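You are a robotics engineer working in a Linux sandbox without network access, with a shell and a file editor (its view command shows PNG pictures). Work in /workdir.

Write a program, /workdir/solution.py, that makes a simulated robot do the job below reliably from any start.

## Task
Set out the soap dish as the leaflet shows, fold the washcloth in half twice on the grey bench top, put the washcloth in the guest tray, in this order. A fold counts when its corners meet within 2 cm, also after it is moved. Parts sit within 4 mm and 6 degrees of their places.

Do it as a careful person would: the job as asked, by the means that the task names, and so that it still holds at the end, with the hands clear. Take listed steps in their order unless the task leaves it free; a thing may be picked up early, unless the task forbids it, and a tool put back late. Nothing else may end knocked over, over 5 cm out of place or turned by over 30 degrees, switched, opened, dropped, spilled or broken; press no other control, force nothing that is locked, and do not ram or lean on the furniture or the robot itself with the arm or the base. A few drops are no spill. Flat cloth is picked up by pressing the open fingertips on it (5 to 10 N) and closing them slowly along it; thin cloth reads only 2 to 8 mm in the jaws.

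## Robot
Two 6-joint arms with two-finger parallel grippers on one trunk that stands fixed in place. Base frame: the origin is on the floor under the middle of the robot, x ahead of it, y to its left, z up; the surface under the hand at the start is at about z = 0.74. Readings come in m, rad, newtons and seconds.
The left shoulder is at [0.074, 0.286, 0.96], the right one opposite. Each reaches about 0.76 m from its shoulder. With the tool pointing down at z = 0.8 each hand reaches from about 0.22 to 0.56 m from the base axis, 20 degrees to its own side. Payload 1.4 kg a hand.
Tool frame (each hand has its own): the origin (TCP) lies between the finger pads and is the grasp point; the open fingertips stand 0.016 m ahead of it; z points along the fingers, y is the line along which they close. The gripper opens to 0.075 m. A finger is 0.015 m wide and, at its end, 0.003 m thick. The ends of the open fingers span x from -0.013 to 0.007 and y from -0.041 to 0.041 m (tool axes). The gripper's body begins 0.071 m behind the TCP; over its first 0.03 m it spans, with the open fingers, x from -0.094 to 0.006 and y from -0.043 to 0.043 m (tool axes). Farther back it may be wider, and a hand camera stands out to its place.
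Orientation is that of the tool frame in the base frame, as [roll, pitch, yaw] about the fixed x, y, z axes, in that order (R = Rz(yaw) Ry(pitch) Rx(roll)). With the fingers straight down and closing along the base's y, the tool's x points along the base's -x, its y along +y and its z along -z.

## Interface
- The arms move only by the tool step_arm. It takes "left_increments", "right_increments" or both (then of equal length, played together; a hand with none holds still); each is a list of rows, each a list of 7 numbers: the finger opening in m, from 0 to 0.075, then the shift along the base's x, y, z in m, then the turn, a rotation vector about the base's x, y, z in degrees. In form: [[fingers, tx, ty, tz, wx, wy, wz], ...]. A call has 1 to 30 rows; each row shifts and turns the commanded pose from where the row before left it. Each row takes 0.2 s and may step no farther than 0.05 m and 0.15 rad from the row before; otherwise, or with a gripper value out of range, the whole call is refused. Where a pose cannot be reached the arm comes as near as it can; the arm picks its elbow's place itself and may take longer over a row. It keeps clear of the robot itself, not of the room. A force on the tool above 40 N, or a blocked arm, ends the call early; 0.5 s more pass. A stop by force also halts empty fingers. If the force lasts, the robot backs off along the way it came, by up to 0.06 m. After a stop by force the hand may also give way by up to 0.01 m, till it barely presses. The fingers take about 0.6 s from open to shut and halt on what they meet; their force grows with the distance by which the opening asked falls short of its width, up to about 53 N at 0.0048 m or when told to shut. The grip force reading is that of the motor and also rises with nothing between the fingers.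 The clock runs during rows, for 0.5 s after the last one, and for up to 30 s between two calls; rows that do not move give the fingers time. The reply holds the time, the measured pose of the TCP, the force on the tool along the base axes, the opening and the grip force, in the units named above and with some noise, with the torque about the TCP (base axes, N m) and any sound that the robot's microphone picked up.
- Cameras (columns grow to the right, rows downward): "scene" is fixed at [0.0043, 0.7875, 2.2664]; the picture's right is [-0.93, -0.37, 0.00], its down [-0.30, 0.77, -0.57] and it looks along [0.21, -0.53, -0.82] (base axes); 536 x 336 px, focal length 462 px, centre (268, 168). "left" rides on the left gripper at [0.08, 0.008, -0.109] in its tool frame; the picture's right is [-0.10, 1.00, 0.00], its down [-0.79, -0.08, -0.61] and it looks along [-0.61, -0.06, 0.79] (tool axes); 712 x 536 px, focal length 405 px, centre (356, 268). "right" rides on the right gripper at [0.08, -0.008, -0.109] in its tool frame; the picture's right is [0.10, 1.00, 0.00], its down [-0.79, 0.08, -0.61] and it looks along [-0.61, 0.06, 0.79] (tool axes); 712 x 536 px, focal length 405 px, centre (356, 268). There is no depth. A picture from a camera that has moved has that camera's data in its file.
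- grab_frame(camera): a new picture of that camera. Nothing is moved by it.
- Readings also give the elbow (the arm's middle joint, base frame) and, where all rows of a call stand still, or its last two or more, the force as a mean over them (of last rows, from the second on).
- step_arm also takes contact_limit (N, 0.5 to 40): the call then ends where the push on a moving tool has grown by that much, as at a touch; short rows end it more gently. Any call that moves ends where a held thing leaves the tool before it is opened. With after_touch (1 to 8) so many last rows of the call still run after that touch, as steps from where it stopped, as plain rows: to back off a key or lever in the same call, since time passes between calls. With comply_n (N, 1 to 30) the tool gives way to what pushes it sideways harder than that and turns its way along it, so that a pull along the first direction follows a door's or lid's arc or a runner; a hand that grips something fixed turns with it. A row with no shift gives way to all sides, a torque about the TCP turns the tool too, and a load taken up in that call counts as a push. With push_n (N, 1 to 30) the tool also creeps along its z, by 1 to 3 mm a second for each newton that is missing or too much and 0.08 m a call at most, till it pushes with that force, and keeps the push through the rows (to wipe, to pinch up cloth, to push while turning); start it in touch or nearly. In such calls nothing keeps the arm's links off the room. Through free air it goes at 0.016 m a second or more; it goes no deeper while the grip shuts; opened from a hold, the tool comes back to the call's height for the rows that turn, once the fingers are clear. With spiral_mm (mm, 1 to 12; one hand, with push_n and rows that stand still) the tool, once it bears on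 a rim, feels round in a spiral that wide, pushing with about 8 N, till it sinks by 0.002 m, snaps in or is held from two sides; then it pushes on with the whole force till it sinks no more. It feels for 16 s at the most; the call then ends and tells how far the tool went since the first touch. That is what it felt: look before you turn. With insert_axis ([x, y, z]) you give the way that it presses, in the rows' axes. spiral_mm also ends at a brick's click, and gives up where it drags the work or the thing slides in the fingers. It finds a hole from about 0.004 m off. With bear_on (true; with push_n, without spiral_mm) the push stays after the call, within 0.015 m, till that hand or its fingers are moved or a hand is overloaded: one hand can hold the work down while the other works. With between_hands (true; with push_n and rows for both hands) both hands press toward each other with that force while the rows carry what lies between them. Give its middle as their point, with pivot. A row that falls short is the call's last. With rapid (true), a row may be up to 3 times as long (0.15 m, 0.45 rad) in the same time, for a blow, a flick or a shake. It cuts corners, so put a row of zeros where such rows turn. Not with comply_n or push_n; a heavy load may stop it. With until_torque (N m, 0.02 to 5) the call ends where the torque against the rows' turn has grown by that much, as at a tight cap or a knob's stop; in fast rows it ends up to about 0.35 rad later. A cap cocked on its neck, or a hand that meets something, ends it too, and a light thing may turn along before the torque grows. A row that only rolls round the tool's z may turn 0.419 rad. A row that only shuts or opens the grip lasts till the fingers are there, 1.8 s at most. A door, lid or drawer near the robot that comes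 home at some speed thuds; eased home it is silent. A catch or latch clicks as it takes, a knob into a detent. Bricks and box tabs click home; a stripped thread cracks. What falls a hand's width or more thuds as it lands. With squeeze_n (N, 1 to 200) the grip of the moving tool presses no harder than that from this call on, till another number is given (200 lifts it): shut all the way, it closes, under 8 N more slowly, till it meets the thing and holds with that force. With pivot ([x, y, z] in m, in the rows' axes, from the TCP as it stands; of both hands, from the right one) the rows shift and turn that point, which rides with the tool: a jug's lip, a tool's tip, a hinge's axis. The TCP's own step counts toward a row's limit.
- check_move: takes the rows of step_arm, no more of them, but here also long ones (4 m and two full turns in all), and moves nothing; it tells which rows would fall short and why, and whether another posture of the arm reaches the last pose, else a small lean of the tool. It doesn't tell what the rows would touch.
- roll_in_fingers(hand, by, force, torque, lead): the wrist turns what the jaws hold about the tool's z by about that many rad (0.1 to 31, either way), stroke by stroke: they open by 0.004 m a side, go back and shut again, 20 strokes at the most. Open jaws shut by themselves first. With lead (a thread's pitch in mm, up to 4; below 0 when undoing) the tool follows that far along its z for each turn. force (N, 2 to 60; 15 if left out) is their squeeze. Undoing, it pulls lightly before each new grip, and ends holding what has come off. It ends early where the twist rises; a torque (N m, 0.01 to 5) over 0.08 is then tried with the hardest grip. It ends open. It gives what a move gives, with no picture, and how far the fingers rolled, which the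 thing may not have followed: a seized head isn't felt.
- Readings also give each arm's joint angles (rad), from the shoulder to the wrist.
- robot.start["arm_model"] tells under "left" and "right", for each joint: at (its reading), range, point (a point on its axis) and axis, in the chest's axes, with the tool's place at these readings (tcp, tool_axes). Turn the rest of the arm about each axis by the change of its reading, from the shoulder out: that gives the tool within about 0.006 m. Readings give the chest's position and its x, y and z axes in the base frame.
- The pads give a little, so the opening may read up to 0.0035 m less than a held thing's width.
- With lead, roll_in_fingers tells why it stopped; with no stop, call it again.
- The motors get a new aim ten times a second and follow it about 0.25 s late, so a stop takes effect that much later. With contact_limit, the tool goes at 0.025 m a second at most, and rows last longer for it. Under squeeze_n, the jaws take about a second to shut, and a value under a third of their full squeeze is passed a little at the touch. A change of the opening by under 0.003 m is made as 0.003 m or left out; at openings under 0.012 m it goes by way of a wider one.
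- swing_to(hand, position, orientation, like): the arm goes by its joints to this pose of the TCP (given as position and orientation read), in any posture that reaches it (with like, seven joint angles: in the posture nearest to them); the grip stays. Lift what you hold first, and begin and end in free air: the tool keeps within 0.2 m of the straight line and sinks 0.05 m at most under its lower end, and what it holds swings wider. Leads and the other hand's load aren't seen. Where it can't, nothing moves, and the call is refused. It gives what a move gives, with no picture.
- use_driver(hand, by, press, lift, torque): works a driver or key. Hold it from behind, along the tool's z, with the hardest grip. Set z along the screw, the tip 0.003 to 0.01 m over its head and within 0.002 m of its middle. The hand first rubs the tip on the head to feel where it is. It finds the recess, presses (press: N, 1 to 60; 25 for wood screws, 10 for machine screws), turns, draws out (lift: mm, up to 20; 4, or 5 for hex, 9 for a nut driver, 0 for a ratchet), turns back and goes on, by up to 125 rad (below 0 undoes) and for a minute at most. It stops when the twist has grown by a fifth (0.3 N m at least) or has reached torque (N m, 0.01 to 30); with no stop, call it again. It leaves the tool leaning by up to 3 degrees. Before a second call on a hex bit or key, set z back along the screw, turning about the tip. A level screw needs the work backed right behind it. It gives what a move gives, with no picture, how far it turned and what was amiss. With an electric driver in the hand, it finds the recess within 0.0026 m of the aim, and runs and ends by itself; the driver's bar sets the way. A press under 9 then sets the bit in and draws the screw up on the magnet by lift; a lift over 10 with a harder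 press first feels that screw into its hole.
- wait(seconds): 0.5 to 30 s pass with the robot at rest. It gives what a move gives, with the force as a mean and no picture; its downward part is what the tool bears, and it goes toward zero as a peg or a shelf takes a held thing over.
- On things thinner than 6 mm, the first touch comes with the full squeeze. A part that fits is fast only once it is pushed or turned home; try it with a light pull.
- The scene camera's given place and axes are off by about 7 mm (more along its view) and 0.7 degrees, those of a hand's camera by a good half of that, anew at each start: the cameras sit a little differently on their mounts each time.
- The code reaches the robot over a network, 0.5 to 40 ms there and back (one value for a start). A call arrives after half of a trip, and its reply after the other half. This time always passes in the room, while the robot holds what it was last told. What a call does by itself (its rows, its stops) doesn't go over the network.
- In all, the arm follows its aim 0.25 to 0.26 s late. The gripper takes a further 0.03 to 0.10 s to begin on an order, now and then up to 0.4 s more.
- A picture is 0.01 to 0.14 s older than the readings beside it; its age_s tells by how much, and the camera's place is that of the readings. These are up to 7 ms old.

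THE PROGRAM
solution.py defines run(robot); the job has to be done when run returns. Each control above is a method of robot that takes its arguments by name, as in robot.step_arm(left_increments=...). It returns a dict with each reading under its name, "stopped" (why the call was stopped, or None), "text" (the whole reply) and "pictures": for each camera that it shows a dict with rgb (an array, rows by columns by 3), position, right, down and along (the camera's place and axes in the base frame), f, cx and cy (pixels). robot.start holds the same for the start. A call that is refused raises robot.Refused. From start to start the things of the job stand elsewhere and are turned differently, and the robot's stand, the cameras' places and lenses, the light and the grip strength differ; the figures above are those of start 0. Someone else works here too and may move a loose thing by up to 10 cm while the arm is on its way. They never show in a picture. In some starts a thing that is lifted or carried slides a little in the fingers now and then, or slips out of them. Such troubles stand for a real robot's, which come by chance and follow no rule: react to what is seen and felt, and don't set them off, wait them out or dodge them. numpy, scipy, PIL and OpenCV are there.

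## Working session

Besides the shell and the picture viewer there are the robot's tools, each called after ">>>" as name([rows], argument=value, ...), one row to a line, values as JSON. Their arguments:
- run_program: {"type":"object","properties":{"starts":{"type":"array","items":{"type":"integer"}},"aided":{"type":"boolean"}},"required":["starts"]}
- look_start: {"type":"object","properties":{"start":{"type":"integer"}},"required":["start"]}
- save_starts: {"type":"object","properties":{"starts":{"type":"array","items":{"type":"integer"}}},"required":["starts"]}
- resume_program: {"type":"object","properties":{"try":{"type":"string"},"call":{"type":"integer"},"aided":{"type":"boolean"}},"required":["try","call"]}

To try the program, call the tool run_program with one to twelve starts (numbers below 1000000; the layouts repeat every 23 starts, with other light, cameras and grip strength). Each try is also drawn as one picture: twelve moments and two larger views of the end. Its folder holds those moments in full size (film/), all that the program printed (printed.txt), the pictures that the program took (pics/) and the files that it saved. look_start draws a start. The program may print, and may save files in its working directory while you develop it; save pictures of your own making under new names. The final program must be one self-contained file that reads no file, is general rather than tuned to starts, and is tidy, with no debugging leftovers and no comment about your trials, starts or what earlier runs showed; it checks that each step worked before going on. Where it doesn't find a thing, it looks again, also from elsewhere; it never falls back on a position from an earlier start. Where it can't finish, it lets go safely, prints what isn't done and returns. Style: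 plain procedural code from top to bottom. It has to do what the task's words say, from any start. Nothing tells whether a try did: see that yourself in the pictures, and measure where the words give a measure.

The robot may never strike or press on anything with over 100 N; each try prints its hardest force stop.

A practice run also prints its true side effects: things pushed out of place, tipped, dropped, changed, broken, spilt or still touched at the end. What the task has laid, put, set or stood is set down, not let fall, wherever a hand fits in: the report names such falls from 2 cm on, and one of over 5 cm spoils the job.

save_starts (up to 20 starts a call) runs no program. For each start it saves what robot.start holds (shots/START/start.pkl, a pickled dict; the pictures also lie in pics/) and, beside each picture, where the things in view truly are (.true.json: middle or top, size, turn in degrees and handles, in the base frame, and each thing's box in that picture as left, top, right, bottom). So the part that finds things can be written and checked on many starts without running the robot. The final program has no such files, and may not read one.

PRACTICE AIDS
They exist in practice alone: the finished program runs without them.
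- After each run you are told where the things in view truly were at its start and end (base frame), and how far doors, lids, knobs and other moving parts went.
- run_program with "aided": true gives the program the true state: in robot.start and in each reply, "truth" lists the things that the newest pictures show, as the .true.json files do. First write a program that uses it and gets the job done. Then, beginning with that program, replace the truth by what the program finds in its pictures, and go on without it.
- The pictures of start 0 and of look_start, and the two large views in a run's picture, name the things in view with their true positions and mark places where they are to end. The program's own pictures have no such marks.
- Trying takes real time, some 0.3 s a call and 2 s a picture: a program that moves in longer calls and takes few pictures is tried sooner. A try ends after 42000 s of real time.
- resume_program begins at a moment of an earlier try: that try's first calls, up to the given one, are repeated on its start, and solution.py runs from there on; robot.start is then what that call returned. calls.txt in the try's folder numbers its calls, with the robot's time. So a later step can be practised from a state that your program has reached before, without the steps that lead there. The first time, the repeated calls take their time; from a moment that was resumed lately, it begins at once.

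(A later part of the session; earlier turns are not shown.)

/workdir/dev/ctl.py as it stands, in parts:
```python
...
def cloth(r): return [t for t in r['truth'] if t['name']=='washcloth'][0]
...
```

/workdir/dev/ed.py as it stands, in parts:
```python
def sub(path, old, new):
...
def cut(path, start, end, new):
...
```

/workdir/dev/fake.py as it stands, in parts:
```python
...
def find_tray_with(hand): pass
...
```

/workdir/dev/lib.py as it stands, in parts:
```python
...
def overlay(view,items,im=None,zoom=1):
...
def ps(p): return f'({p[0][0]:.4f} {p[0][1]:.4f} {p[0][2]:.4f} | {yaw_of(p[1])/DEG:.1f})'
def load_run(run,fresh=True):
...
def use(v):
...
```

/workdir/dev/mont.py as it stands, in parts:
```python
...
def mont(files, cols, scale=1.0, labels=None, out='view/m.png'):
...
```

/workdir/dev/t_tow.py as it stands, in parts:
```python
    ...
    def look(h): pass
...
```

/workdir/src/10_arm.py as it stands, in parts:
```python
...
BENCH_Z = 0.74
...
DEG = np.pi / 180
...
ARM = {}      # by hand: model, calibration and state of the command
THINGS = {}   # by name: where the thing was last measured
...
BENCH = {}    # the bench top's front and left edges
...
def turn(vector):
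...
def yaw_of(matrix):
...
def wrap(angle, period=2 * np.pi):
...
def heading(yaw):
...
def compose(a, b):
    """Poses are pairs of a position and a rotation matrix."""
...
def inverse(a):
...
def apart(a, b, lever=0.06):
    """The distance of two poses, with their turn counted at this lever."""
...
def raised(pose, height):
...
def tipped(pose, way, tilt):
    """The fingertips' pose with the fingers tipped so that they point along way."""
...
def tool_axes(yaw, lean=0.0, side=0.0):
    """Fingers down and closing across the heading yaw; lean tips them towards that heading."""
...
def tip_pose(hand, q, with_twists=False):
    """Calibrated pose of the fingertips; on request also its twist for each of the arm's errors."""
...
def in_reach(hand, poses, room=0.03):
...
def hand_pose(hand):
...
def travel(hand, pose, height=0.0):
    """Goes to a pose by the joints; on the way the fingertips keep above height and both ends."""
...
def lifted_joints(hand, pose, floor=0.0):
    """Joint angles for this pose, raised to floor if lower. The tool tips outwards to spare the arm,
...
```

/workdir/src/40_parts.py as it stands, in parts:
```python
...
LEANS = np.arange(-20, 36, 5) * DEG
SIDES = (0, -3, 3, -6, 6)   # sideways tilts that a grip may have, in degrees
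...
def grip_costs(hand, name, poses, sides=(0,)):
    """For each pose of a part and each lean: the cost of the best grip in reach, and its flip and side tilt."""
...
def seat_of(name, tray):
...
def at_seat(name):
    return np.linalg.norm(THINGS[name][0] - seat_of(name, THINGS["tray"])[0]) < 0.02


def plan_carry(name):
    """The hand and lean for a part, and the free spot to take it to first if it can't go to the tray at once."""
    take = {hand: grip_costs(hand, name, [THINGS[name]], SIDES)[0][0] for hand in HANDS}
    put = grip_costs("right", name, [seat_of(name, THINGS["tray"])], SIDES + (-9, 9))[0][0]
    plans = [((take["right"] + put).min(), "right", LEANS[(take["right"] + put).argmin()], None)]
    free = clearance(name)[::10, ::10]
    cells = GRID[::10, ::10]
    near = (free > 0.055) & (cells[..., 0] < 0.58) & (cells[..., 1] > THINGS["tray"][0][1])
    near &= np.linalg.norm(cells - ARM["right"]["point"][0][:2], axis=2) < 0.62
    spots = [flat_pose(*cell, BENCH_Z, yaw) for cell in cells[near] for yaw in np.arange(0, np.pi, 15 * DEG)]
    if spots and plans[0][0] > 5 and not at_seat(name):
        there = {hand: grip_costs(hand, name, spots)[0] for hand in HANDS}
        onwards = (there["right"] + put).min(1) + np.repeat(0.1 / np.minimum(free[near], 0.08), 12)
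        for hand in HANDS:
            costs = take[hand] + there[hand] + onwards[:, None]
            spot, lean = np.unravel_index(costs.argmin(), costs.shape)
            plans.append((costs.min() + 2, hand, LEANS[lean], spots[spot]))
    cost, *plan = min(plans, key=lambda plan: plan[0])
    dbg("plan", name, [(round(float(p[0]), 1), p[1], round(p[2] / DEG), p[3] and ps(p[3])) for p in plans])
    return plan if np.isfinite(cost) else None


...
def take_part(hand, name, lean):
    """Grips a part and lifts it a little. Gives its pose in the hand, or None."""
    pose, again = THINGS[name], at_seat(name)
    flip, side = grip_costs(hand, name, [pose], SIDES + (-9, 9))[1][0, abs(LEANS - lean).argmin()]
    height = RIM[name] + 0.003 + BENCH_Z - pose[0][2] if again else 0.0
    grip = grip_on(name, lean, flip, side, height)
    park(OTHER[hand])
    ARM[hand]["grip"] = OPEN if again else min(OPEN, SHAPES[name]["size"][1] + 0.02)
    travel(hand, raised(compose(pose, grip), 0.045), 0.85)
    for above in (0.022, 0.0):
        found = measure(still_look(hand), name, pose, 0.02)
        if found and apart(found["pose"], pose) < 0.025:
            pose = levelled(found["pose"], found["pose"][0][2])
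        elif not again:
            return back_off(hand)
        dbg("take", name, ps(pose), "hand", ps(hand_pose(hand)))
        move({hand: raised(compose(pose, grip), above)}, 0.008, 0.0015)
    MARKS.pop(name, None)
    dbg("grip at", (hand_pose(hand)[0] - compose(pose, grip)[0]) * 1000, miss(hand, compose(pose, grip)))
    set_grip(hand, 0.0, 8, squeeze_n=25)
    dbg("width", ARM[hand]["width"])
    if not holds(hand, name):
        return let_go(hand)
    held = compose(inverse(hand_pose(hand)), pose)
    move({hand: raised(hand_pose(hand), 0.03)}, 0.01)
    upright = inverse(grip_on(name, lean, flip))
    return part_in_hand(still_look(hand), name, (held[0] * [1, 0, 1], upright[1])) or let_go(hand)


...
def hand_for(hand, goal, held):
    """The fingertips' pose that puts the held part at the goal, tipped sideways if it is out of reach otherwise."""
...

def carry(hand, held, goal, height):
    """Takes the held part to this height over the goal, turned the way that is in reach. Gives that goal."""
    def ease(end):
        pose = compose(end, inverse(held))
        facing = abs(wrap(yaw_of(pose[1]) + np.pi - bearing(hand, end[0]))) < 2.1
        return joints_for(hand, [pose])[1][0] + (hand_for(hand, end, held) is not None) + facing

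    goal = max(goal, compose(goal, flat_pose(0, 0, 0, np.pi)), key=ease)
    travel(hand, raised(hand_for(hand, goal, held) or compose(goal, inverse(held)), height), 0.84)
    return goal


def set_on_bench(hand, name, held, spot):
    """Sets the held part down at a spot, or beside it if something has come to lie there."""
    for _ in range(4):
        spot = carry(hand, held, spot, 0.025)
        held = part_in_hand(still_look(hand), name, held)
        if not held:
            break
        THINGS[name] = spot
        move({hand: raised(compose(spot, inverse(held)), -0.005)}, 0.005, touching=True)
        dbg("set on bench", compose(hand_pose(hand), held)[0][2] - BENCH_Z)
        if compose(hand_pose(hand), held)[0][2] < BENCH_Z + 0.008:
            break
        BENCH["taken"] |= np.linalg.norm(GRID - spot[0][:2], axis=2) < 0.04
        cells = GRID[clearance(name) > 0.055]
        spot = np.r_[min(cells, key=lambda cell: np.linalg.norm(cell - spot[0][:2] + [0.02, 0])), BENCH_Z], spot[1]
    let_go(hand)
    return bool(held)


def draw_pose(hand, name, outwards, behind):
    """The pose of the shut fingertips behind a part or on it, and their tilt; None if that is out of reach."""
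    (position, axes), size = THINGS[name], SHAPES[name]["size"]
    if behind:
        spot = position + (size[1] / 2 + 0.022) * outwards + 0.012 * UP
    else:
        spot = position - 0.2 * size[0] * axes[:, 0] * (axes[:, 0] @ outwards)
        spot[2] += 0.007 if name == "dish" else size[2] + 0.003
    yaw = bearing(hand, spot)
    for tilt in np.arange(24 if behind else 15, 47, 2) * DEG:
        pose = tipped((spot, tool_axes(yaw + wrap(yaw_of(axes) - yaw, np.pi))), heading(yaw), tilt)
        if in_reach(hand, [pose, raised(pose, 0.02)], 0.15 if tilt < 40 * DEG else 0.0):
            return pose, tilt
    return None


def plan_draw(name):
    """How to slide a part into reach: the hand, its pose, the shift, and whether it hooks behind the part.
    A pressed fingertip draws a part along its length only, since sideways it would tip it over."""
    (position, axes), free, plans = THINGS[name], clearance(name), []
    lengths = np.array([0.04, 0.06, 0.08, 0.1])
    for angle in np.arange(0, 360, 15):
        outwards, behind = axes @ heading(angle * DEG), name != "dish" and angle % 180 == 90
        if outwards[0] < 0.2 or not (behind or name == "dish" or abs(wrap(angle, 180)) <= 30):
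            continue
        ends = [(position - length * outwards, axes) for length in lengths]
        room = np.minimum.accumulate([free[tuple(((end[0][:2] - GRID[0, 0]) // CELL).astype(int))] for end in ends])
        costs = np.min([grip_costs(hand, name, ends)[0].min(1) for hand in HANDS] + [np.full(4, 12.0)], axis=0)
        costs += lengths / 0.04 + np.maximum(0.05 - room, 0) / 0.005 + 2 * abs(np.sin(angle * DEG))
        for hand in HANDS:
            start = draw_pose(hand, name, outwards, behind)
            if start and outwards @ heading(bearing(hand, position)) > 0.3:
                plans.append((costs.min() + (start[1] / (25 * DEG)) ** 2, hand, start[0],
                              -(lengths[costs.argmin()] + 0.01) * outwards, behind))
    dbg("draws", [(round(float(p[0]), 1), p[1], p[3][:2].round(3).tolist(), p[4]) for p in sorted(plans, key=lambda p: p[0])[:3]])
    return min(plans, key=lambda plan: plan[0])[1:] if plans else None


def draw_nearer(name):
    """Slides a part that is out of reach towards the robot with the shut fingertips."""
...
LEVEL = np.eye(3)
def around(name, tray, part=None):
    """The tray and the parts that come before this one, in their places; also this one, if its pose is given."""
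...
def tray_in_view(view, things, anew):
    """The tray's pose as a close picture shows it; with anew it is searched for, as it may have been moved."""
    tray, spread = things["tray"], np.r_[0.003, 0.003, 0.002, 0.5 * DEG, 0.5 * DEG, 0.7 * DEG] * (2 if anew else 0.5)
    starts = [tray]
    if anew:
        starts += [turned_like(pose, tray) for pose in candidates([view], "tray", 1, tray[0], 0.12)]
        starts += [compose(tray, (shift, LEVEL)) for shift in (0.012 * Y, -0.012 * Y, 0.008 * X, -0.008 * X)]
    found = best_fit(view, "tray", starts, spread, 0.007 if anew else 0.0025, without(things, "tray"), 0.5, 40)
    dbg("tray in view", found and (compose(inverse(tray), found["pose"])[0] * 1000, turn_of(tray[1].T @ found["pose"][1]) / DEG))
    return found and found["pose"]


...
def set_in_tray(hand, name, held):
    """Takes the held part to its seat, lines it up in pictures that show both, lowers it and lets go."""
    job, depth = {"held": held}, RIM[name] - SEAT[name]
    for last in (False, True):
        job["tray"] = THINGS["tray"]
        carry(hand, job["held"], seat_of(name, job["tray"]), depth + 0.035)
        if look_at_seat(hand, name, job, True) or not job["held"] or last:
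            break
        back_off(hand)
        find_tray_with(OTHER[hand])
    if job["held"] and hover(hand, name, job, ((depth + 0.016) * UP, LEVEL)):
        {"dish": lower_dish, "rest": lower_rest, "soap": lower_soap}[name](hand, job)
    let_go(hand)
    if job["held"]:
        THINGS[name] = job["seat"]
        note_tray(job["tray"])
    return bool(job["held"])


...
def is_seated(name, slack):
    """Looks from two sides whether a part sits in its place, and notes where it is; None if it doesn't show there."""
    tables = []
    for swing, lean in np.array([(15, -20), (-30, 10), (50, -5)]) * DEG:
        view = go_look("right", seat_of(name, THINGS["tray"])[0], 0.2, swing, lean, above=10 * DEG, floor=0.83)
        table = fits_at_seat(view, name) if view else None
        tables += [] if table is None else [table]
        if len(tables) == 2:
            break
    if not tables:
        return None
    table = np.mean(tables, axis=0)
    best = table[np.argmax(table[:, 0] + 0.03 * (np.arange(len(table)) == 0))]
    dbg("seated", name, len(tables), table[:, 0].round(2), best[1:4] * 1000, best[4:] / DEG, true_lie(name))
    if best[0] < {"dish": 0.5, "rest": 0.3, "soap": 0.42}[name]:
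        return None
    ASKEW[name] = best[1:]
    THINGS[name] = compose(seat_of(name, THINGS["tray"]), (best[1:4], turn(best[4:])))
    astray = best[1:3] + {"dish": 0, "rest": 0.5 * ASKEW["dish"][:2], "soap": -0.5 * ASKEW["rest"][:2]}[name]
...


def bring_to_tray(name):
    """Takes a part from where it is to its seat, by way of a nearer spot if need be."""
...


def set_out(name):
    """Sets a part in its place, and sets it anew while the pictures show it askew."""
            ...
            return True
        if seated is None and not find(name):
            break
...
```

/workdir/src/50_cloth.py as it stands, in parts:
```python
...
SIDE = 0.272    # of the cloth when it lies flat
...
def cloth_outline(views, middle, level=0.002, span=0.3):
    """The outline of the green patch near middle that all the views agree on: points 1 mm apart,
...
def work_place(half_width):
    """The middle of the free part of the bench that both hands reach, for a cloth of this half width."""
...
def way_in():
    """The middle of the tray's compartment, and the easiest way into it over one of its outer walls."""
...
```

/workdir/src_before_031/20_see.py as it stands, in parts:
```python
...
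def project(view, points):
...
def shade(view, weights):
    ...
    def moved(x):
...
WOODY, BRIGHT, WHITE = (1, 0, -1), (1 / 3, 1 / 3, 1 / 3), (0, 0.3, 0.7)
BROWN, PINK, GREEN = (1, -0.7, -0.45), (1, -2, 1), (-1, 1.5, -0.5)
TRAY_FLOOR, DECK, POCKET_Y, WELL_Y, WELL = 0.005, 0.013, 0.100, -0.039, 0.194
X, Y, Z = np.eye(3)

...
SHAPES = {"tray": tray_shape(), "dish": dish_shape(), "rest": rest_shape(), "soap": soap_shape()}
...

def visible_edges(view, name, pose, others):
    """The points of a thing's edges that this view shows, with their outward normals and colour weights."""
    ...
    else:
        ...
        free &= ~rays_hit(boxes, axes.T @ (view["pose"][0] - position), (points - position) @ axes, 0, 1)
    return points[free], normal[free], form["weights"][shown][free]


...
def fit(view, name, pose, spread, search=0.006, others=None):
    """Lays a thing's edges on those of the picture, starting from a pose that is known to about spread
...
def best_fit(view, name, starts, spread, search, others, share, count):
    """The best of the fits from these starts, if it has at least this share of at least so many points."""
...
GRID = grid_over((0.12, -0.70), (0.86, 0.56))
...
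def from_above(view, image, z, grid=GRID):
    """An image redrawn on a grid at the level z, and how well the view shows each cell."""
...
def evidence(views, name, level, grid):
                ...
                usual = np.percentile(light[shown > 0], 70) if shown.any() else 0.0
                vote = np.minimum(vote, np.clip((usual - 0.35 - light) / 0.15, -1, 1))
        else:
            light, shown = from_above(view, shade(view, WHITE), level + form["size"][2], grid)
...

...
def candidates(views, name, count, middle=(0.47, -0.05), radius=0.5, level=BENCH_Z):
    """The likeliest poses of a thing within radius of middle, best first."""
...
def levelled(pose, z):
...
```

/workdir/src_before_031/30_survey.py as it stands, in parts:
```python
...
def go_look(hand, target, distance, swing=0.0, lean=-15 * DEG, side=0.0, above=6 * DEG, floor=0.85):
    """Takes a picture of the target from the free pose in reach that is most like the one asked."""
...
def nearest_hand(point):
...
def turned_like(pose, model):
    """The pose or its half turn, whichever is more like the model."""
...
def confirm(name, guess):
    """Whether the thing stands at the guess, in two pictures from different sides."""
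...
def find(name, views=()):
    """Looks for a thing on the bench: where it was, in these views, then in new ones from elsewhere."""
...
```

```bash
cd /workdir; cp -r src src_before_032; cat dev/lib.py dev/ed.py dev/pick.py dev/fake.py; awk -F'[][]' '$2>=225 && $2<=330' runs/031_start40/dbg.txt | cut -c1-200 | head -90
```

```text
import glob,pickle,sys,json,os
for _f in sorted(glob.glob('/workdir/src/*.py')): exec(compile(open(_f).read(),_f,'exec'))
np.set_printoptions(precision=4,suppress=True,linewidth=200)
from mont import mont
class Fake:
    def __init__(s,st): s.start=st
def shot(s): return pickle.load(open(f'/workdir/shots/{s}/start.pkl','rb'))
NAMES={'tray':'guest tray','dish':'soap dish','rest':'slatted soap rest','soap':'soap bar'}
def truth_poses(things):
    o={}
    for n,m in NAMES.items():
        for t in things:
            if t['name']==m and 'centre' in t: o[n]=flat_pose(*t['centre'][:2],t['foot_top_z'][0],t['yaw']*DEG)
    return o
def layout(s):
    T=json.load(open(f'/workdir/shots/{s%23}/pics/000_scene.true.json'))['things'];return truth_poses(T),T
def overlay(view,items,im=None,zoom=1):
    im=cv2.resize(view['rgb'][...,::-1],None,fx=zoom,fy=zoom,interpolation=cv2.INTER_CUBIC) if im is None else im
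    for name,pose,col in items:
        P,_,_=visible_edges(view,name,pose,{})
        for u in (project(view,P)+0.5)*zoom-0.5: cv2.circle(im,(int(round(u[0])),int(round(u[1]))),0 if zoom<2 else 1,col,-1)
    return im
def dbg(*a): print(*[(f'{x:.4f}' if isinstance(x,(float,np.floating)) else x) for x in a])
def checkpoint(n): pass
def ps(p): return f'({p[0][0]:.4f} {p[0][1]:.4f} {p[0][2]:.4f} | {yaw_of(p[1])/DEG:.1f})'
def load_run(run,fresh=True):
    d=f'/workdir/runs/{run}'
    arm,vs=pickle.load(open(d+'/views.pkl','rb'))
    ARM.clear();ARM.update(arm);THINGS.clear();MARKS.clear();SIGHTS.clear()
    files=[f for f in sorted(glob.glob(d+'/pics/*.png'),key=lambda f:int(os.path.basename(f).split('_')[0])) if not os.path.basename(f).startswith('000')]
    out=[]
    for v,f in zip(vs,files):
        assert f.endswith(v['camera']+'.png'),(f,v['camera'])
        rgb=cv2.imread(f)[...,::-1].copy()
        w=dict(v,rgb=rgb,file=f,log=np.log(cv2.GaussianBlur(rgb.astype(np.float32),(0,0),0.8)+6))
        w['true']=truth_poses(list(v['truth'].values()))
        if v['camera'] in HANDS:
            h=v['camera']; ARM[h]['error']=v['error'][h]; ARM[h]['camera']=v['mount'][h]; refresh(w)
        else: w['blind']=np.zeros(rgb.shape[:2],bool)
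        out.append(w)
    return out
def use(v):
    for h in HANDS: ARM[h]['error']=v['error'][h]; ARM[h]['camera']=v['mount'][h]; ARM[h]['q']=v['qs'][h]; ARM[h]['width']=v['widths'][h]
    BENCH.update(v.get('bench',{}))
def true_lie(n): return ''
def sub(path, old, new):
    path = '/workdir/' + path; s = open(path).read(); assert s.count(old) == 1, (path, old[:60], s.count(old)); open(path, 'w').write(s.replace(old, new))
def cut(path, start, end, new):
    path = '/workdir/' + path; s = open(path).read(); i = s.index(start); j = s.index(end, i) if end else len(s); open(path, 'w').write(s[:i] + new + s[j:])
A, S, V, P, C = 'src/10_arm.py', 'src/20_see.py', 'src/30_survey.py', 'src/40_parts.py', 'src/50_cloth.py'
from lib import *
# usage: pick.py cols scale run:n run:n ...   (n = call number, nearest at or before)
ims=[];lab=[]
for a in sys.argv[3:]:
    run,n=a.split(':'); d=f'/workdir/runs/{run}'
    vs=pickle.load(open(d+'/views.pkl','rb'))[1]
    files=[f for f in sorted(glob.glob(d+'/pics/*.png'),key=lambda f:int(os.path.basename(f).split('_')[0])) if not os.path.basename(f).startswith('000')]
    for m in n.split(','):
        i=max(i for i,v in enumerate(vs) if v['n']<=int(m))
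        ims.append(np.clip(cv2.imread(files[i])*1.2,0,255).astype(np.uint8));lab.append(f"{run} {vs[i]['n']} {vs[i]['camera']}")
mont(ims,int(sys.argv[1]),float(sys.argv[2]),lab,'/workdir/view/m.png')
# offline stand-in: exact kinematics, cloth drawn as a polygon that follows a script. usage: fake.py run variant
import sys, os, pickle, glob
os.makedirs('/tmp/fake_start0', exist_ok=True); os.chdir('/tmp/fake_start0')
exec(compile(open('/workdir/solution.py').read(), '/workdir/solution.py', 'exec'))
class Fake:
    class Refused(Exception): pass
    def __init__(s, run):
        s.a, t, m, si, b, n, s.truth0 = pickle.load(open(f'/workdir/runs/{run}/state_parts.pkl', 'rb'))
        ARM.update(s.a); s.cmd = {h: chain(h, s.a[h]['q'])[0] for h in HANDS}; s.w = {h: 0.05 for h in HANDS}
        s.pics = pickle.load(open(f'/workdir/shots/{int(run.split("start")[1]) % 23}/start.pkl', 'rb'))['pictures']
        s.t = 0; c = np.array(s.truth0['washcloth']['own_corners']); s.poly = np.array([c[2], c[1], c[1] + [0.02, 0.1, 0], c[3]]); s.start = s.reply(); s.low = 9
    def reply(s):
        r = {'stopped': None, 'text': '', 'time_s': s.t}
        for h in HANDS:
            r.update({h + '_position': s.cmd[h][0].tolist(), h + '_orientation': Rotation.from_matrix(s.cmd[h][1]).as_euler('xyz').tolist(), h + '_grip_width': s.w[h], h + '_contact_force': [0, 0, 0], h + '_joint angles': [0] * 7})
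        r['truth'] = [dict(s.truth0['washcloth'], lies_open=1.0, own_corners=np.tile(s.poly[0], (4, 1)).tolist())]
        return r
    def step_arm(s, **k):
        for h in HANDS:
            rows = k.get(h + '_increments', [])
            assert len(rows) <= 30 and (h + '_increments' not in k or rows)
            for row in rows:
                assert 0 <= row[0] <= 0.075 and np.linalg.norm(row[1:4]) <= 0.05 and np.linalg.norm(row[4:]) * DEG <= 0.15, row
                s.cmd[h] = s.cmd[h][0] + row[1:4], turn(np.array(row[4:]) * DEG) @ s.cmd[h][1]; s.w[h] = max(row[0], 0.004)
        if 'left_increments' in k and 'right_increments' in k: assert len(k['left_increments']) == len(k['right_increments'])
        s.t += 0.5 + 0.2 * max(len(k.get(h + '_increments', [])) for h in HANDS)
        return s.reply()
    def grab_frame(s, camera):
        p = dict(s.pics[camera]); im = np.full(p['rgb'].shape, 130, np.uint8)
        pose = compose(hand_pose(camera), ARM[camera]['camera']) if camera in HANDS else camera_pose(p)
        P = np.concatenate([np.linspace(a, b, 20) for a, b in zip(s.poly, np.roll(s.poly, 1, 0))]); P[:, 2] = 0.742
        u = project({'pose': pose, 'f': p['f'], 'centre': np.array([p['cx'], p['cy']]) - 0.5}, P)
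        cv2.fillPoly(im, [np.clip(u, -5000, 5000).round().astype(np.int32)], (60, 130, 90)); p['rgb'] = im
        return s.reply() | {'pictures': {camera: p}}
F = Fake(sys.argv[1]); restore(F, f'/workdir/runs/{sys.argv[1]}/state_parts.pkl')
# no friction in the stand-in
FRICTION[:] = 0; STIFFNESS[:] = 1e5
for h in HANDS: ARM[h]['lead'][:] = 0
ASKEW.update({n: np.zeros(6) for n in PARTS})
def rect(c, sx, sy): return np.array([c + [a * sx / 2, b * sy / 2, 0] for a, b in ((-1, -1), (1, -1), (1, 1), (-1, 1))])
_drape = drape
def drape(ends, way, path):
    r = _drape(ends, way, path); length = 0.25 if path[0][1] > 0.2 else 0.13; c = np.mean([p[0] for p in ends.values()], 0) - way * length / 2
    F.poly = rect(c, 0.275, 0.275) if length > 0.2 else rect(c, 0.139, 0.278)
    return r
_slide = slide
def slide(hand, grip, frame, goal, th):
    _slide(hand, grip, frame, goal, th); T = compose(goal, inverse(frame)); F.poly = T[0] + F.poly @ T[1].T
_fold_second = fold_second
def fold_second(box):
    r = _fold_second(box); F.poly = rect(F.poly.mean(0) - 0.068 * Y, 0.143, 0.139); return r
_tow = tow_into_tray
def tow_into_tray():
    r = _tow(); w, way = way_in(); F.poly = w - OFF * way + rect(0 * X, 0.142, 0.139) @ THINGS['tray'][1].T; return r
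OFF = 0.0
_pc = pinch_corner
def pinch_corner(hand, corner, way):
    r = _pc(hand, corner, way); dbg('  pinch_corner', hand, r, ps(hand_pose(hand))); return r
def find_tray_with(hand): pass
_reply = Fake.reply
def reply(s):
    r = _reply(s); a, b = np.array(r['left_position']), np.array(r['right_position'])
    if max(s.w.values()) <= 0.004 and min(a[2], b[2]) > 1.0 and 0.235 < a[1] - b[1] < 0.3 and abs(a[0] - b[0]) < 0.03 and a[0] < 0.42 and abs(a[2] - b[2]) < 0.02:
        d = (a[1] - b[1] - 0.235) / 2; r['left_position'][1] -= d; r['right_position'][1] += d
    return r
Fake.reply = reply
_glide = glide
def glide(stops, *a, **k):
    r = _glide(stops, *a, **k)
    for h, p in stops[-1].items():
        e = np.linalg.norm(hand_pose(h)[0] - p[0]); t = np.linalg.norm(turn_of(hand_pose(h)[1] @ p[1].T)) / DEG
        if e > 0.003 or t > 5: dbg('  GLIDE', h, ps(p), 'short', round(e * 1000), 'tip', round(t))
    return r
_step = Fake.step_arm
def step_arm(s, **k):
    r = _step(s, **k)
    for h in HANDS:
        c = s.cmd[h][0] + s.cmd[h][1] @ [0.08, 0, -0.109]
        if c[0] < 0.195 and c[2] < 0.878: dbg('  STAND', h, c)
    return r
Fake.step_arm = step_arm
def checkpoint(n): dbg('CHECKPOINT', n)
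def cloth_log(*a): return ''
TRY.update(fly=60, end=30, opening1=0.05, tilt=70, over=0.006, slack=1.0, take=(45, 0.023, 0.075), tow=0.07)
exec(sys.argv[2]); print('time', F.t, 'calls', ROBOT['link'].n, 'cpu', time.process_time())
[227] fits rest left [(0.49, 51), (0.27, 51), (0.4, 53), (0.35, 57), (0.12, 48)]
[227] held rest [ 0.2236 -0.0489  0.2843] [-0.2193  0.1043  0.0083]
[228] set on bench -0.0006
[230] plan rest [(2.1, 'right', 5, None)]
[235] fits rest right [(0.69, 152), (0.7, 152)]
[235] take rest (0.3384 -0.1815 0.7399 | 134.6) hand (0.3367 -0.1813 0.7949 | 135.4)
[240] fits rest right [(0.75, 131), (0.74, 131)]
[240] take rest (0.3389 -0.1819 0.7404 | 134.4) hand (0.3398 -0.1807 0.7732 | 134.4)
[244] grip at [ 0.8228  0.162  -0.8562] 0.0013
[245] width 0.0467
[246] STOP stopped in row 5 (right hand): the held thing left the tool; the commanded pose is now the measured one ["right joints allow a turn about the tool's z of: [0.873, -3.491]"]
[254] fits rest right [(0.63, 158), (0.63, 158), (0.13, 132)]
[257] fits rest right [(0.47, 158), (0.48, 158), (0.08, 142)]
[257] plan rest [(2.0, 'right', 5, None)]
[261] fits rest right [(0.65, 155), (0.65, 156)]
[261] take rest (0.3473 -0.1753 0.7407 | 134.2) hand (0.3409 -0.1740 0.7968 | 134.3)
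[264] fits rest right [(0.59, 145), (0.6, 145)]
[264] take rest (0.3473 -0.1758 0.7405 | 134.4) hand (0.3471 -0.1743 0.7745 | 134.2)
[265] grip at [0.1042 1.0397 0.9587] 0.0015
[266] width 0.0465
[269] fits rest right [(0.62, 89), (0.11, 76), (0.24, 106), (0.38, 71), (0.26, 124)]
[269] held rest [ 0.6999 -0.1872 -0.3997] [-0.0408 -0.8539 -0.1029]
[270] STOP stopped in row 22 (right hand): the held thing left the tool; the commanded pose is now the measured one ["right joints allow a turn about the tool's z of: [3.142, -0.873]"]
[277] fits rest right [(0.0, 160), (0.0, 77)]
[299] candidate rest 0.3995 (0.5160 -0.3240 0.7400 | 6.0)
[299] candidate rest 0.3139 (0.4760 -0.3160 0.7400 | 84.0)
[299] candidate rest 0.2653 (0.5520 -0.3060 0.7400 | 84.0)
[299] candidate rest 0.2594 (0.7700 -0.3420 0.7400 | 0.0)
[302] fits rest right [(0.12, 149), (0.04, 155), (0.12, 169)]
[305] fits rest right [(0.09, 145), (0.09, 149), (0.05, 150)]
[308] fits rest right [(0.1, 139), (0.2, 157), (0.13, 157)]
[312] fits rest right [(0.17, 83), (0.29, 83), (0.3, 82)]
```

```bash
cd /workdir/dev; python3 pick.py 3 0.6 031_start40:277,282,290,295,302,305; cd ..; awk -F'[][]' '$2>=330 && $2<=800' runs/031_start40/dbg.txt | grep -E "STOP|plan|candidate|SOUND" | cut -c1-170 | head -50; grep -il "fall\|fell" runs/031_start40/* | head; ls runs/031_start40
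```

```text
[333] candidate rest 0.3923 (0.5300 -0.3300 0.7400 | 96.0)
[333] candidate rest 0.3443 (0.4900 -0.3200 0.7400 | 66.0)
[333] candidate rest 0.3017 (0.7480 -0.3520 0.7400 | 78.0)
[333] candidate rest 0.2699 (0.4040 -0.2980 0.7400 | 78.0)
[367] candidate rest 0.4656 (0.5100 -0.3180 0.7400 | 18.0)
[367] candidate rest 0.3097 (0.3920 -0.4720 0.7400 | 0.0)
[367] candidate rest 0.3023 (0.4700 -0.3180 0.7400 | 126.0)
[367] candidate rest 0.2976 (0.5500 -0.3080 0.7400 | 12.0)
[380] plan soap [(inf, 'right', -20, None), (6.0, 'left', 5, '(0.3400 0.1000 0.7400 | 150.0)'), (inf, 'right', -20, '(0.3200 -0.2200 0.7400 | 0.0)')]
[405] STOP stopped in row 7 (left hand): the held thing left the tool; the commanded pose is now the measured one ["left joints allow a turn about the tool's z of: [0.873
[415] plan soap [(7.0, 'right', 35, None), (5.9, 'left', 5, '(0.3400 0.1000 0.7400 | 150.0)'), (10.7, 'right', 35, '(0.3400 -0.1800 0.7400 | 90.0)')]
[428] STOP stopped in row 7 (left hand): the held thing left the tool; the commanded pose is now the measured one ["left joints allow a turn about the tool's z of: [3.142
[439] plan soap [(6.2, 'right', 35, None), (5.9, 'left', 5, '(0.3400 0.1000 0.7400 | 150.0)'), (9.9, 'right', 35, '(0.3400 -0.1800 0.7400 | 90.0)')]
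[462] plan soap [(2.3, 'right', 0, None)]
[485] STOP None ['right hand out of reach, approached as far as the arm can: row 15 (row 15: joint 6 at its end (1 is at the shoulder); short by 0.003 m and 0.122 rad)', 
[486] STOP None ['right hand out of reach, approached as far as the arm can: row 1 (row 1: joint 6 at its end (1 is at the shoulder); short by 0.0 m and 0.14 rad)', "righ
[487] STOP None ['right hand out of reach, approached as far as the arm can: row 1 (row 1: joint 6 at its end (1 is at the shoulder); short by 0.001 m and 0.14 rad)', "ri
[488] STOP None ['right hand out of reach, approached as far as the arm can: row 1 (row 1: joint 6 at its end (1 is at the shoulder); short by 0.0 m and 0.14 rad)', "righ
[489] STOP None ['right hand out of reach, approached as far as the arm can: row 1 (row 1: joint 6 at its end (1 is at the shoulder); short by 0.001 m and 0.14 rad)', "ri
[490] STOP None ['right hand out of reach, approached as far as the arm can: row 1 (row 1: joint 6 at its end (1 is at the shoulder); short by 0.001 m and 0.14 rad)', "ri
[491] STOP None ['right hand out of reach, approached as far as the arm can: row 1 (row 1: joint 6 at its end (1 is at the shoulder); short by 0.0 m and 0.14 rad)', "righ
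[494] STOP None ['right hand out of reach, approached as far as the arm can: row 7 (row 7: joint 6 at its end (1 is at the shoulder); short by 0.003 m and 0.122 rad)', "r
[495] STOP None ['right hand out of reach, approached as far as the arm can: row 1 (row 1: joint 6 at its end (1 is at the shoulder); short by 0.002 m and 0.14 rad)', "ri
[496] STOP None ['right hand out of reach, approached as far as the arm can: row 1 (row 1: joint 6 at its end (1 is at the shoulder); short by 0.002 m and 0.14 rad)', "ri
[497] STOP None ['right hand out of reach, approached as far as the arm can: row 1 (row 1: joint 6 at its end (1 is at the shoulder); short by 0.002 m and 0.14 rad)', "ri
[498] STOP None ['right hand out of reach, approached as far as the arm can: row 1 (row 1: joint 6 at its end (1 is at the shoulder); short by 0.002 m and 0.14 rad)', "ri
[499] STOP None ['right hand out of reach, approached as far as the arm can: row 1 (row 1: joint 6 at its end (1 is at the shoulder); short by 0.002 m and 0.14 rad)', "ri
[500] STOP None ['right hand out of reach, approached as far as the arm can: row 1 (row 1: joint 6 at its end (1 is at the shoulder); short by 0.002 m and 0.14 rad)', "ri
[503] STOP None ['right hand out of reach, approached as far as the arm can: row 8 (row 8: joint 6 at its end (1 is at the shoulder); short by 0.003 m and 0.122 rad)', "r
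[504] STOP None ['right hand out of reach, approached as far as the arm can: row 1 (row 1: joint 6 at its end (1 is at the shoulder); short by 0.003 m and 0.14 rad)', "ri
[505] STOP None ['right hand out of reach, approached as far as the arm can: row 1 (row 1: joint 6 at its end (1 is at the shoulder); short by 0.003 m and 0.14 rad)', "ri
[506] STOP None ['right hand out of reach, approached as far as the arm can: row 1 (row 1: joint 6 at its end (1 is at the shoulder); short by 0.002 m and 0.14 rad)', "ri
[507] STOP None ['right hand out of reach, approached as far as the arm can: row 1 (row 1: joint 6 at its end (1 is at the shoulder); short by 0.003 m and 0.14 rad)', "ri
[508] STOP None ['right hand out of reach, approached as far as the arm can: row 1 (row 1: joint 6 at its end (1 is at the shoulder); short by 0.003 m and 0.14 rad)', "ri
[509] STOP None ['right hand out of reach, approached as far as the arm can: row 1 (row 1: joint 6 at its end (1 is at the shoulder); short by 0.003 m and 0.14 rad)', "ri
[512] STOP None ['right hand out of reach, approached as far as the arm can: row 7 (row 7: joint 6 at its end (1 is at the shoulder); short by 0.003 m and 0.122 rad)', "r
[513] STOP None ['right hand out of reach, approached as far as the arm can: row 1 (row 1: joint 6 at its end (1 is at the shoulder); short by 0.003 m and 0.14 rad)', "ri
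[514] STOP None ['right hand out of reach, approached as far as the arm can: row 1 (row 1: joint 6 at its end (1 is at the shoulder); short by 0.003 m and 0.14 rad)', "ri
[515] STOP None ['right hand out of reach, approached as far as the arm can: row 1 (row 1: joint 6 at its end (1 is at the shoulder); short by 0.003 m and 0.14 rad)', "ri
[516] STOP None ['right hand out of reach, approached as far as the arm can: row 1 (row 1: joint 6 at its end (1 is at the shoulder); short by 0.003 m and 0.14 rad)', "ri
[517] STOP None ['right hand out of reach, approached as far as the arm can: row 1 (row 1: joint 6 at its end (1 is at the shoulder); short by 0.002 m and 0.14 rad)', "ri
[518] STOP None ['right hand out of reach, approached as far as the arm can: row 1 (row 1: joint 6 at its end (1 is at the shoulder); short by 0.003 m and 0.14 rad)', "ri
[521] STOP None ['right hand out of reach, approached as far as the arm can: row 7 (row 7: joint 6 at its end (1 is at the shoulder); short by 0.003 m and 0.122 rad)', "r
[522] STOP None ['right hand out of reach, approached as far as the arm can: row 1 (row 1: joint 6 at its end (1 is at the shoulder); short by 0.002 m and 0.14 rad)', "ri
[523] STOP None ['right hand out of reach, approached as far as the arm can: row 1 (row 1: joint 6 at its end (1 is at the shoulder); short by 0.003 m and 0.14 rad)', "ri
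[524] STOP None ['right hand out of reach, approached as far as the arm can: row 1 (row 1: joint 6 at its end (1 is at the shoulder); short by 0.003 m and 0.14 rad)', "ri
[525] STOP None ['right hand out of reach, approached as far as the arm can: row 1 (row 1: joint 6 at its end (1 is at the shoulder); short by 0.003 m and 0.14 rad)', "ri
[526] STOP None ['right hand out of reach, approached as far as the arm can: row 1 (row 1: joint 6 at its end (1 is at the shoulder); short by 0.002 m and 0.14 rad)', "ri
[527] STOP None ['right hand out of reach, approached as far as the arm can: row 1 (row 1: joint 6 at its end (1 is at the shoulder); short by 0.002 m and 0.14 rad)', "ri
[530] STOP None ['right hand out of reach, approached as far as the arm can: row 7 (row 7: joint 6 at its end (1 is at the shoulder); short by 0.003 m and 0.122 rad)', "r
runs/031_start40/solution.py
calls.txt
dbg.txt
film
film.png
force.txt
pics
printed.txt
solution.py
state_dish.pkl
state_flat.pkl
state_parts.pkl
state_rest.pkl
state_soap.pkl
state_survey.pkl
views.pklgrep: runs/031_start40/film: Is a directory
grep: runs/031_start40/pics: Is a directory
```

View /workdir/view/m.png

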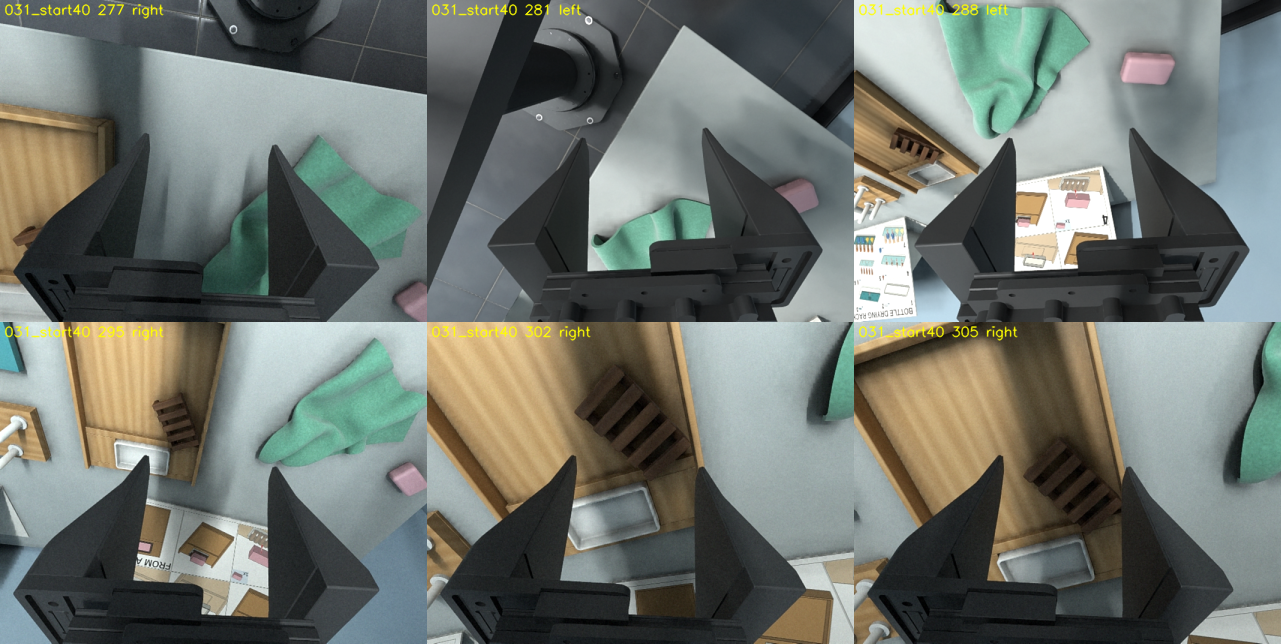

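```bash
cd /workdir; cat > dev/p32.py <<'EOF'
exec(open('/workdir/dev/ed.py').read())
sub(S, '''BROWN, PINK, GREEN = (1, -0.7, -0.45), (1, -2, 1), (-1, 1.5, -0.5)
''', '''BROWN, PINK, GREEN = (1, -0.7, -0.45), (1, -2, 1), (-1, 1.5, -0.5)
BROWN_ON_WOOD = (1, -1.7, 0.35)
''')
sub(S, '''def visible_edges(view, name, pose, others):''', '''def on_wood(point):
    """Whether a part at this point has the tray's wood around it, and not the bench top or the dish."""
    local = ((point - THINGS["tray"][0]) @ THINGS["tray"][1])[:2]
    return (abs(local) < SHAPES["tray"]["size"][:2] / 2).all() and np.linalg.norm(local - [0, POCKET_Y]) > 0.035


def visible_edges(view, name, pose, others):''')
sub(S, '''    return points[free], normal[free], form["weights"][shown][free]
''', '''    weights = form["weights"][shown][free]
    return points[free], normal[free], 0 * weights + BROWN_ON_WOOD if name == "rest" and on_wood(pose[0]) else weights
''')
sub(S, '''                vote = np.minimum(vote, np.clip((usual - 0.35 - light) / 0.15, -1, 1))
''', '''                hue, _ = from_above(view, shade(view, PINK), level + form["size"][2] * 0.6, grid)
                vote = np.minimum(vote, np.clip(np.minimum((usual - 0.35 - light) / 0.15, (hue + 0.15) / 0.1), -1, 1))
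''')
sub(P, '''    put = grip_costs("right", name, [seat_of(name, THINGS["tray"])], SIDES + (-9, 9))[0][0]
''', '''    put = grip_costs("right", name, [seat_of(name, THINGS["tray"])], SIDES + (-9, 9))[0][0]
    put += np.maximum(LEANS - 15 * DEG, 0) / (2.5 * DEG)   # with more lean the camera sees too little of the seat
''')
sub(P, "plans[0][0] > 5 and", "plans[0][0] > 3.5 and")
sub(P, '''            pose = levelled(found["pose"], found["pose"][0][2])
''', '''            pose = found["pose"] if pose[1][2, 2] < np.cos(12 * DEG) else levelled(found["pose"], found["pose"][0][2])
''')
sub(P, '''    travel(hand, raised(hand_for(hand, goal, held) or compose(goal, inverse(held)), height), 0.84)
    return goal
''', '''    end = raised(hand_for(hand, goal, held) or compose(goal, inverse(held)), height)
    way = np.array([tip_pose(hand, q)[0][:2] for q in np.linspace(ARM[hand]["q"], lifted_joints(hand, end), 12)])
    clear = (np.linalg.norm(GRID[BENCH["taken"]] - way[:, None], axis=2) < 0.06).sum() < 50
    travel(hand, end, 0.797 if clear else 0.83)   # low, in case it slips
    THINGS[name] = compose(hand_pose(hand), held)
    return goal
''')
sub(P, "def carry(hand, held, goal, height):", "def carry(hand, name, held, goal, height):")
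sub(P, "spot = carry(hand, held, spot, 0.025)", "spot = carry(hand, name, held, spot, 0.025)")
sub(P, '''carry(hand, job["held"], seat_of''', '''carry(hand, name, job["held"], seat_of''')
sub(P, '''        starts += [turned_like(pose, tray) for pose in candidates([view], "tray", 1, tray[0], 0.12)]
''', '')
sub(P, '''with anew it is searched for, as it may have been moved."""''', '''with anew it may have been shifted a little."""''')
cut(P, '''    for tilt in np.arange(24 if behind else 15, 47, 2) * DEG:''', '''def plan_draw''', '''    for tilt in np.arange(*((24, 47) if behind else (15, 66)), 2) * DEG:
        # Far out the hand lies so low that its camera has to be at its side.
        for roll in [wrap(yaw_of(axes) - yaw, np.pi)] if tilt < 47 * DEG else [-np.pi / 2, np.pi / 2]:
            pose = tipped((spot, tool_axes(yaw + roll)), heading(yaw), tilt)
            if in_reach(hand, [pose, raised(pose, 0.02)], 0.15 if tilt < 40 * DEG else 0.0):
                return pose, tilt
    return None


''')
sub(P, '''        tables += [] if table is None else [table]
        if len(tables) == 2:
            break
''', '''        if table is not None:
            tables.append(table)
        elif not tables:
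            find_tray_with("right")
        if len(tables) == 2:
            break
''')
cut(P, 'def bring_to_tray', 'def set_out', '''def fit_aslant(view, name, place):
    """The best fit of a part that lies on something near this place, at any height and slope."""
    slopes = [LEVEL] + [turn(0.25 * axis) for axis in (X, -X, Y, -Y)]
    starts = [(pose[0], pose[1] @ slope) for level in (0.008, 0.028) for slope in slopes
              for pose in candidates([view], name, 2, place, 0.12, BENCH_Z + level)]
    spread = np.r_[0.008, 0.008, 0.006, 6 * DEG, 6 * DEG, 5 * DEG]
    return best_fit(view, name, starts, spread, 0.007, around(name, THINGS["tray"]), 0.42, 30)


def find_aslant(name, place):
    """Looks for a part that has fallen onto the tray or the cloth near this place, till two pictures agree on it."""
    hand, seen = nearest_hand(place), []
    for swing in np.array([-25, 35, -60, 5]) * DEG:
        view = go_look(hand, np.r_[place[:2], BENCH_Z + 0.02], 0.25, swing, above=10 * DEG)
        found = view and fit_aslant(view, name, place)
        if found and any(apart(turned_like(found["pose"], pose), pose, 0.04) < 0.012 for pose in seen):
            THINGS[name] = found["pose"]
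            dbg("found aslant", name, ps(found["pose"]), np.arccos(found["pose"][1][2, 2]) / DEG)
            return True
        if found:
            seen.append(found["pose"])
            place = found["pose"][0]
        elif swing > 0 and not seen:
            break
    return False


def find_again(name):
    """Looks for a part that isn't in the hand: near its last place, then all over the bench, the tray and the cloth."""
    last, heap = THINGS[name], cloth_outline([look("scene")], work_place(SIDE / 2), span=0.36)
    places = [seat_of(name, THINGS["tray"])[0], way_in()[0]] + ([heap["middle"]] if heap else [])
    if confirm(name, levelled(last, BENCH_Z)) or find_aslant(name, last[0]) or find(name):
        return True
    return any(find_aslant(name, place) for place in places)


def bring_to_tray(name):
    """Takes a part from where it is to its seat, by way of a nearer spot if need be. Tells whether it may lie there."""
    for _ in range(12):
        plan = plan_carry(name)
        if plan:
            hand, lean, spot = plan
            held = take_part(hand, name, lean)
            if held and spot and set_on_bench(hand, name, held, spot):
                continue
            if held and not spot and set_in_tray(hand, name, held):
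                return True
        else:
            draw_nearer(name)
        if at_seat(name):
            return True
        if not find_again(name):
            break
    return False


''')
sub(P, "if seated is None and not find(name):", "if seated is None and not find_again(name):")
sub(P, '''    return np.linalg.norm(THINGS[name][0] - seat_of(name, THINGS["tray"])[0]) < 0.02
''', '''    return np.linalg.norm((THINGS[name][0] - seat_of(name, THINGS["tray"])[0])[:2]) < 0.02
''')
EOF
python3 dev/p32.py; cat > dev/t_loose.py <<'EOF'
from lib import *
import time
vs=load_run('031_start40')
_d=dbg
def dbg(*a): pass
ims=[]
for v in vs:
    if 285<v['n']<380 and v['camera']=='right':
        use(v); THINGS.update(v['things']); t=v['true']['rest']
        u=project(v,t[0][None])[0]; d=np.linalg.norm(v['pose'][0]-t[0])
        if not(30<u[0]<680 and 30<u[1]<500) or d>0.33: continue
        t0=time.time(); f=fit_aslant(v,'rest',t[0]+[0.04,-0.03,0])
        print(v['n'],round(d,2),f and (round(f['share'],2),f['count'],ps(f['pose']),round(np.arccos(f['pose'][1][2,2])/DEG,1)),ps(t),round(time.time()-t0,1), [ps(c) for c in candidates([v],'rest',2,t[0],0.12,0.748)])
        if f and len(ims)<6: ims.append(overlay(v,[('rest',f['pose'],(0,255,0))],zoom=2))
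mont(ims,3,0.3,['']*len(ims),'/workdir/view/m.png')
EOF
cd dev; python3 t_loose.py
```

```text
fits rest right [(0.25, 124), (0.21, 140), (0.25, 142), (0.08, 123), (0.32, 149), (0.19, 134), (0.22, 145), (0.2, 138), (0.26, 142), (0.15, 156), (0.2, 147), (0.13, 138), (0.29, 147), (0.09, 116), (0.13, 161), (0.1, 145), (0.23, 145), (0.15, 114), (0.24, 149), (0.1, 147)]
302 0.22 None (0.5060 -0.3160 0.7450 | 28.0) 2.0 ['(0.5000 -0.3180 0.7480 | 30.0)', '(0.5360 -0.3000 0.7480 | 6.0)']
fits rest right [(0.19, 118), (0.13, 91), (0.23, 123), (0.14, 85), (0.25, 147), (0.18, 104), (0.25, 122), (0.15, 93), (0.23, 134), (0.12, 106), (0.26, 135), (0.09, 99), (0.21, 135), (0.09, 95), (0.22, 158), (0.11, 106), (0.24, 138), (0.09, 110), (0.17, 166), (0.14, 102)]
305 0.25 None (0.5060 -0.3160 0.7450 | 28.0) 1.7 ['(0.5000 -0.3200 0.7480 | 24.0)', '(0.5240 -0.2880 0.7480 | 96.0)']
fits rest right [(0.29, 155), (0.28, 162), (0.32, 149), (0.1, 121), (0.2, 169), (0.13, 119), (0.15, 111), (0.23, 122), (0.21, 131), (0.12, 120), (0.22, 157), (0.31, 162), (0.26, 149), (0.24, 144), (0.18, 160), (0.17, 163), (0.18, 141), (0.34, 140), (0.22, 152), (0.26, 175)]
308 0.25 None (0.5060 -0.3160 0.7450 | 28.0) 1.6 ['(0.5000 -0.3200 0.7480 | 30.0)', '(0.5340 -0.2980 0.7480 | 0.0)']
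fits rest right [(0.25, 125), (0.21, 141), (0.23, 131), (0.23, 132), (0.27, 161), (0.14, 133), (0.19, 109), (0.37, 108), (0.24, 123), (0.21, 151), (0.2, 152), (0.13, 123), (0.28, 148), (0.09, 116), (0.19, 171), (0.13, 141), (0.2, 143), (0.18, 104), (0.21, 148), (0.1, 157)]
336 0.22 None (0.5060 -0.3160 0.7450 | 28.0) 1.5 ['(0.5000 -0.3200 0.7480 | 30.0)', '(0.5360 -0.3020 0.7480 | 6.0)']
fits rest right [(0.14, 132), (0.08, 142), (0.26, 127), (0.11, 125), (0.24, 135), (0.07, 163), (0.18, 124), (0.11, 139), (0.23, 132), (0.11, 142), (0.2, 135), (0.09, 91), (0.27, 127), (0.14, 78), (0.24, 144), (0.1, 102), (0.2, 135), (0.13, 89), (0.16, 147), (0.15, 89)]
339 0.24 None (0.5060 -0.3160 0.7450 | 28.0) 1.6 ['(0.4980 -0.3180 0.7480 | 30.0)', '(0.4580 -0.3180 0.7480 | 96.0)']
fits rest right [(0.19, 110), (0.0, 17), (0.24, 127), (0.0, 26), (0.2, 147), None, (0.36, 77), None, (0.24, 123), None, (0.27, 132), (0.09, 163), (0.26, 116), (0.1, 144), (0.26, 159), (0.06, 144), (0.26, 90), (0.07, 175), (0.27, 143), (0.08, 115)]
346 0.29 None (0.5060 -0.3160 0.7450 | 28.0) 1.5 ['(0.4960 -0.3180 0.7480 | 30.0)', '(0.4440 -0.4100 0.7480 | 156.0)']
fits rest right [(0.18, 141), (0.16, 100), (0.18, 104), (0.21, 87), (0.22, 174), (0.12, 105), (0.18, 141), (0.14, 104), (0.22, 126), (0.3, 128), (0.22, 162), (0.23, 103), (0.23, 132), (0.18, 97), (0.18, 162), (0.15, 119), (0.14, 132), (0.22, 89), (0.2, 152), (0.19, 116)]
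370 0.23 None (0.5060 -0.3160 0.7450 | 28.0) 1.6 ['(0.4980 -0.3200 0.7480 | 30.0)', '(0.5320 -0.2980 0.7480 | 36.0)']
fits rest right [(0.24, 131), (0.16, 91), (0.21, 112), (0.16, 87), (0.27, 145), (0.1, 77), (0.22, 104), (0.16, 94), (0.27, 122), (0.19, 69), (0.18, 131), (0.18, 82), (0.2, 122), (0.13, 76), (0.2, 142), (0.11, 92), (0.16, 111), (0.25, 81), (0.16, 141), (0.16, 102)]
376 0.25 None (0.5060 -0.3160 0.7450 | 28.0) 1.5 ['(0.5000 -0.3180 0.7480 | 24.0)', '(0.5280 -0.2880 0.7480 | 102.0)']
fits rest right [(0.25, 154), (0.22, 134), (0.26, 146), (0.14, 131), (0.19, 170), (0.17, 150), (0.24, 106), (0.25, 109), (0.23, 130), (0.19, 150), (0.29, 156), (0.29, 162), (0.24, 148), (0.23, 142), (0.12, 169), (0.2, 162), (0.14, 139), (0.3, 122), (0.14, 156), (0.28, 175)]
379 0.26 None (0.5060 -0.3160 0.7450 | 28.0) 1.7 ['(0.5000 -0.3200 0.7480 | 30.0)', '(0.5340 -0.2980 0.7480 | 0.0)']Traceback (most recent call last):
  File "/workdir/dev/t_loose.py", line 15, in <module>
    mont(ims,3,0.3,['']*len(ims),'/workdir/view/m.png')
    ~~~~^^^^^^^^^^^^^^^^^^^^^^^^^^^^^^^^^^^^^^^^^^^^^^^
  File "/workdir/dev/mont.py", line 10, in mont
    h=max(i.shape[0] for i in ims); w=max(i.shape[1] for i in ims)
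ValueError: max() iterable argument is empty
```

```bash
cd /workdir/dev; cat > t_loose2.py <<'EOF'
from lib import *
vs=load_run('031_start40')
ims=[]
for v in vs:
    if v['n'] in (302,308):
        use(v); THINGS.update(v['things']); t=v['true']['rest']
        c=candidates([v],'rest',1,t[0],0.12,0.748)[0]
        f=fit(v,'rest',c,np.r_[0.008, 0.008, 0.006, 6 * DEG, 6 * DEG, 5 * DEG],0.007,around('rest',THINGS['tray']))
        print(f['share'],ps(f['pose']),np.arccos(f['pose'][1][2,2])/DEG, on_wood(c[0]), ps(THINGS['tray']), ps(v['true']['tray']))
        im=overlay(v,[('rest',f['pose'],(0,255,0))],zoom=2); u=(project(v,t[0][None])[0]*2).astype(int)
        ims.append(im[u[1]-250:u[1]+250,u[0]-250:u[0]+250])
        s=shade(v,BROWN_ON_WOOD); s=cv2.resize(np.clip((s+2.2)*200,0,255).astype(np.uint8),None,fx=2,fy=2)
        ims.append(np.dstack([s]*3)[u[1]-250:u[1]+250,u[0]-250:u[0]+250])
cv2.imwrite('/workdir/view/m.png',np.vstack([np.hstack(ims[:2]),np.hstack(ims[2:])]))
EOF
python3 t_loose2.py
```

```text
0.25 (0.5109 -0.3158 0.7412 | 28.4) 5.024953430701195 True (0.4839 -0.3727 0.7400 | -90.6) (0.4920 -0.3700 0.7400 | -91.0)
0.2903225806451613 (0.4978 -0.3152 0.7583 | 26.0) 2.2289867534619123 True (0.4839 -0.3727 0.7400 | -90.6) (0.4920 -0.3700 0.7400 | -91.0)
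```

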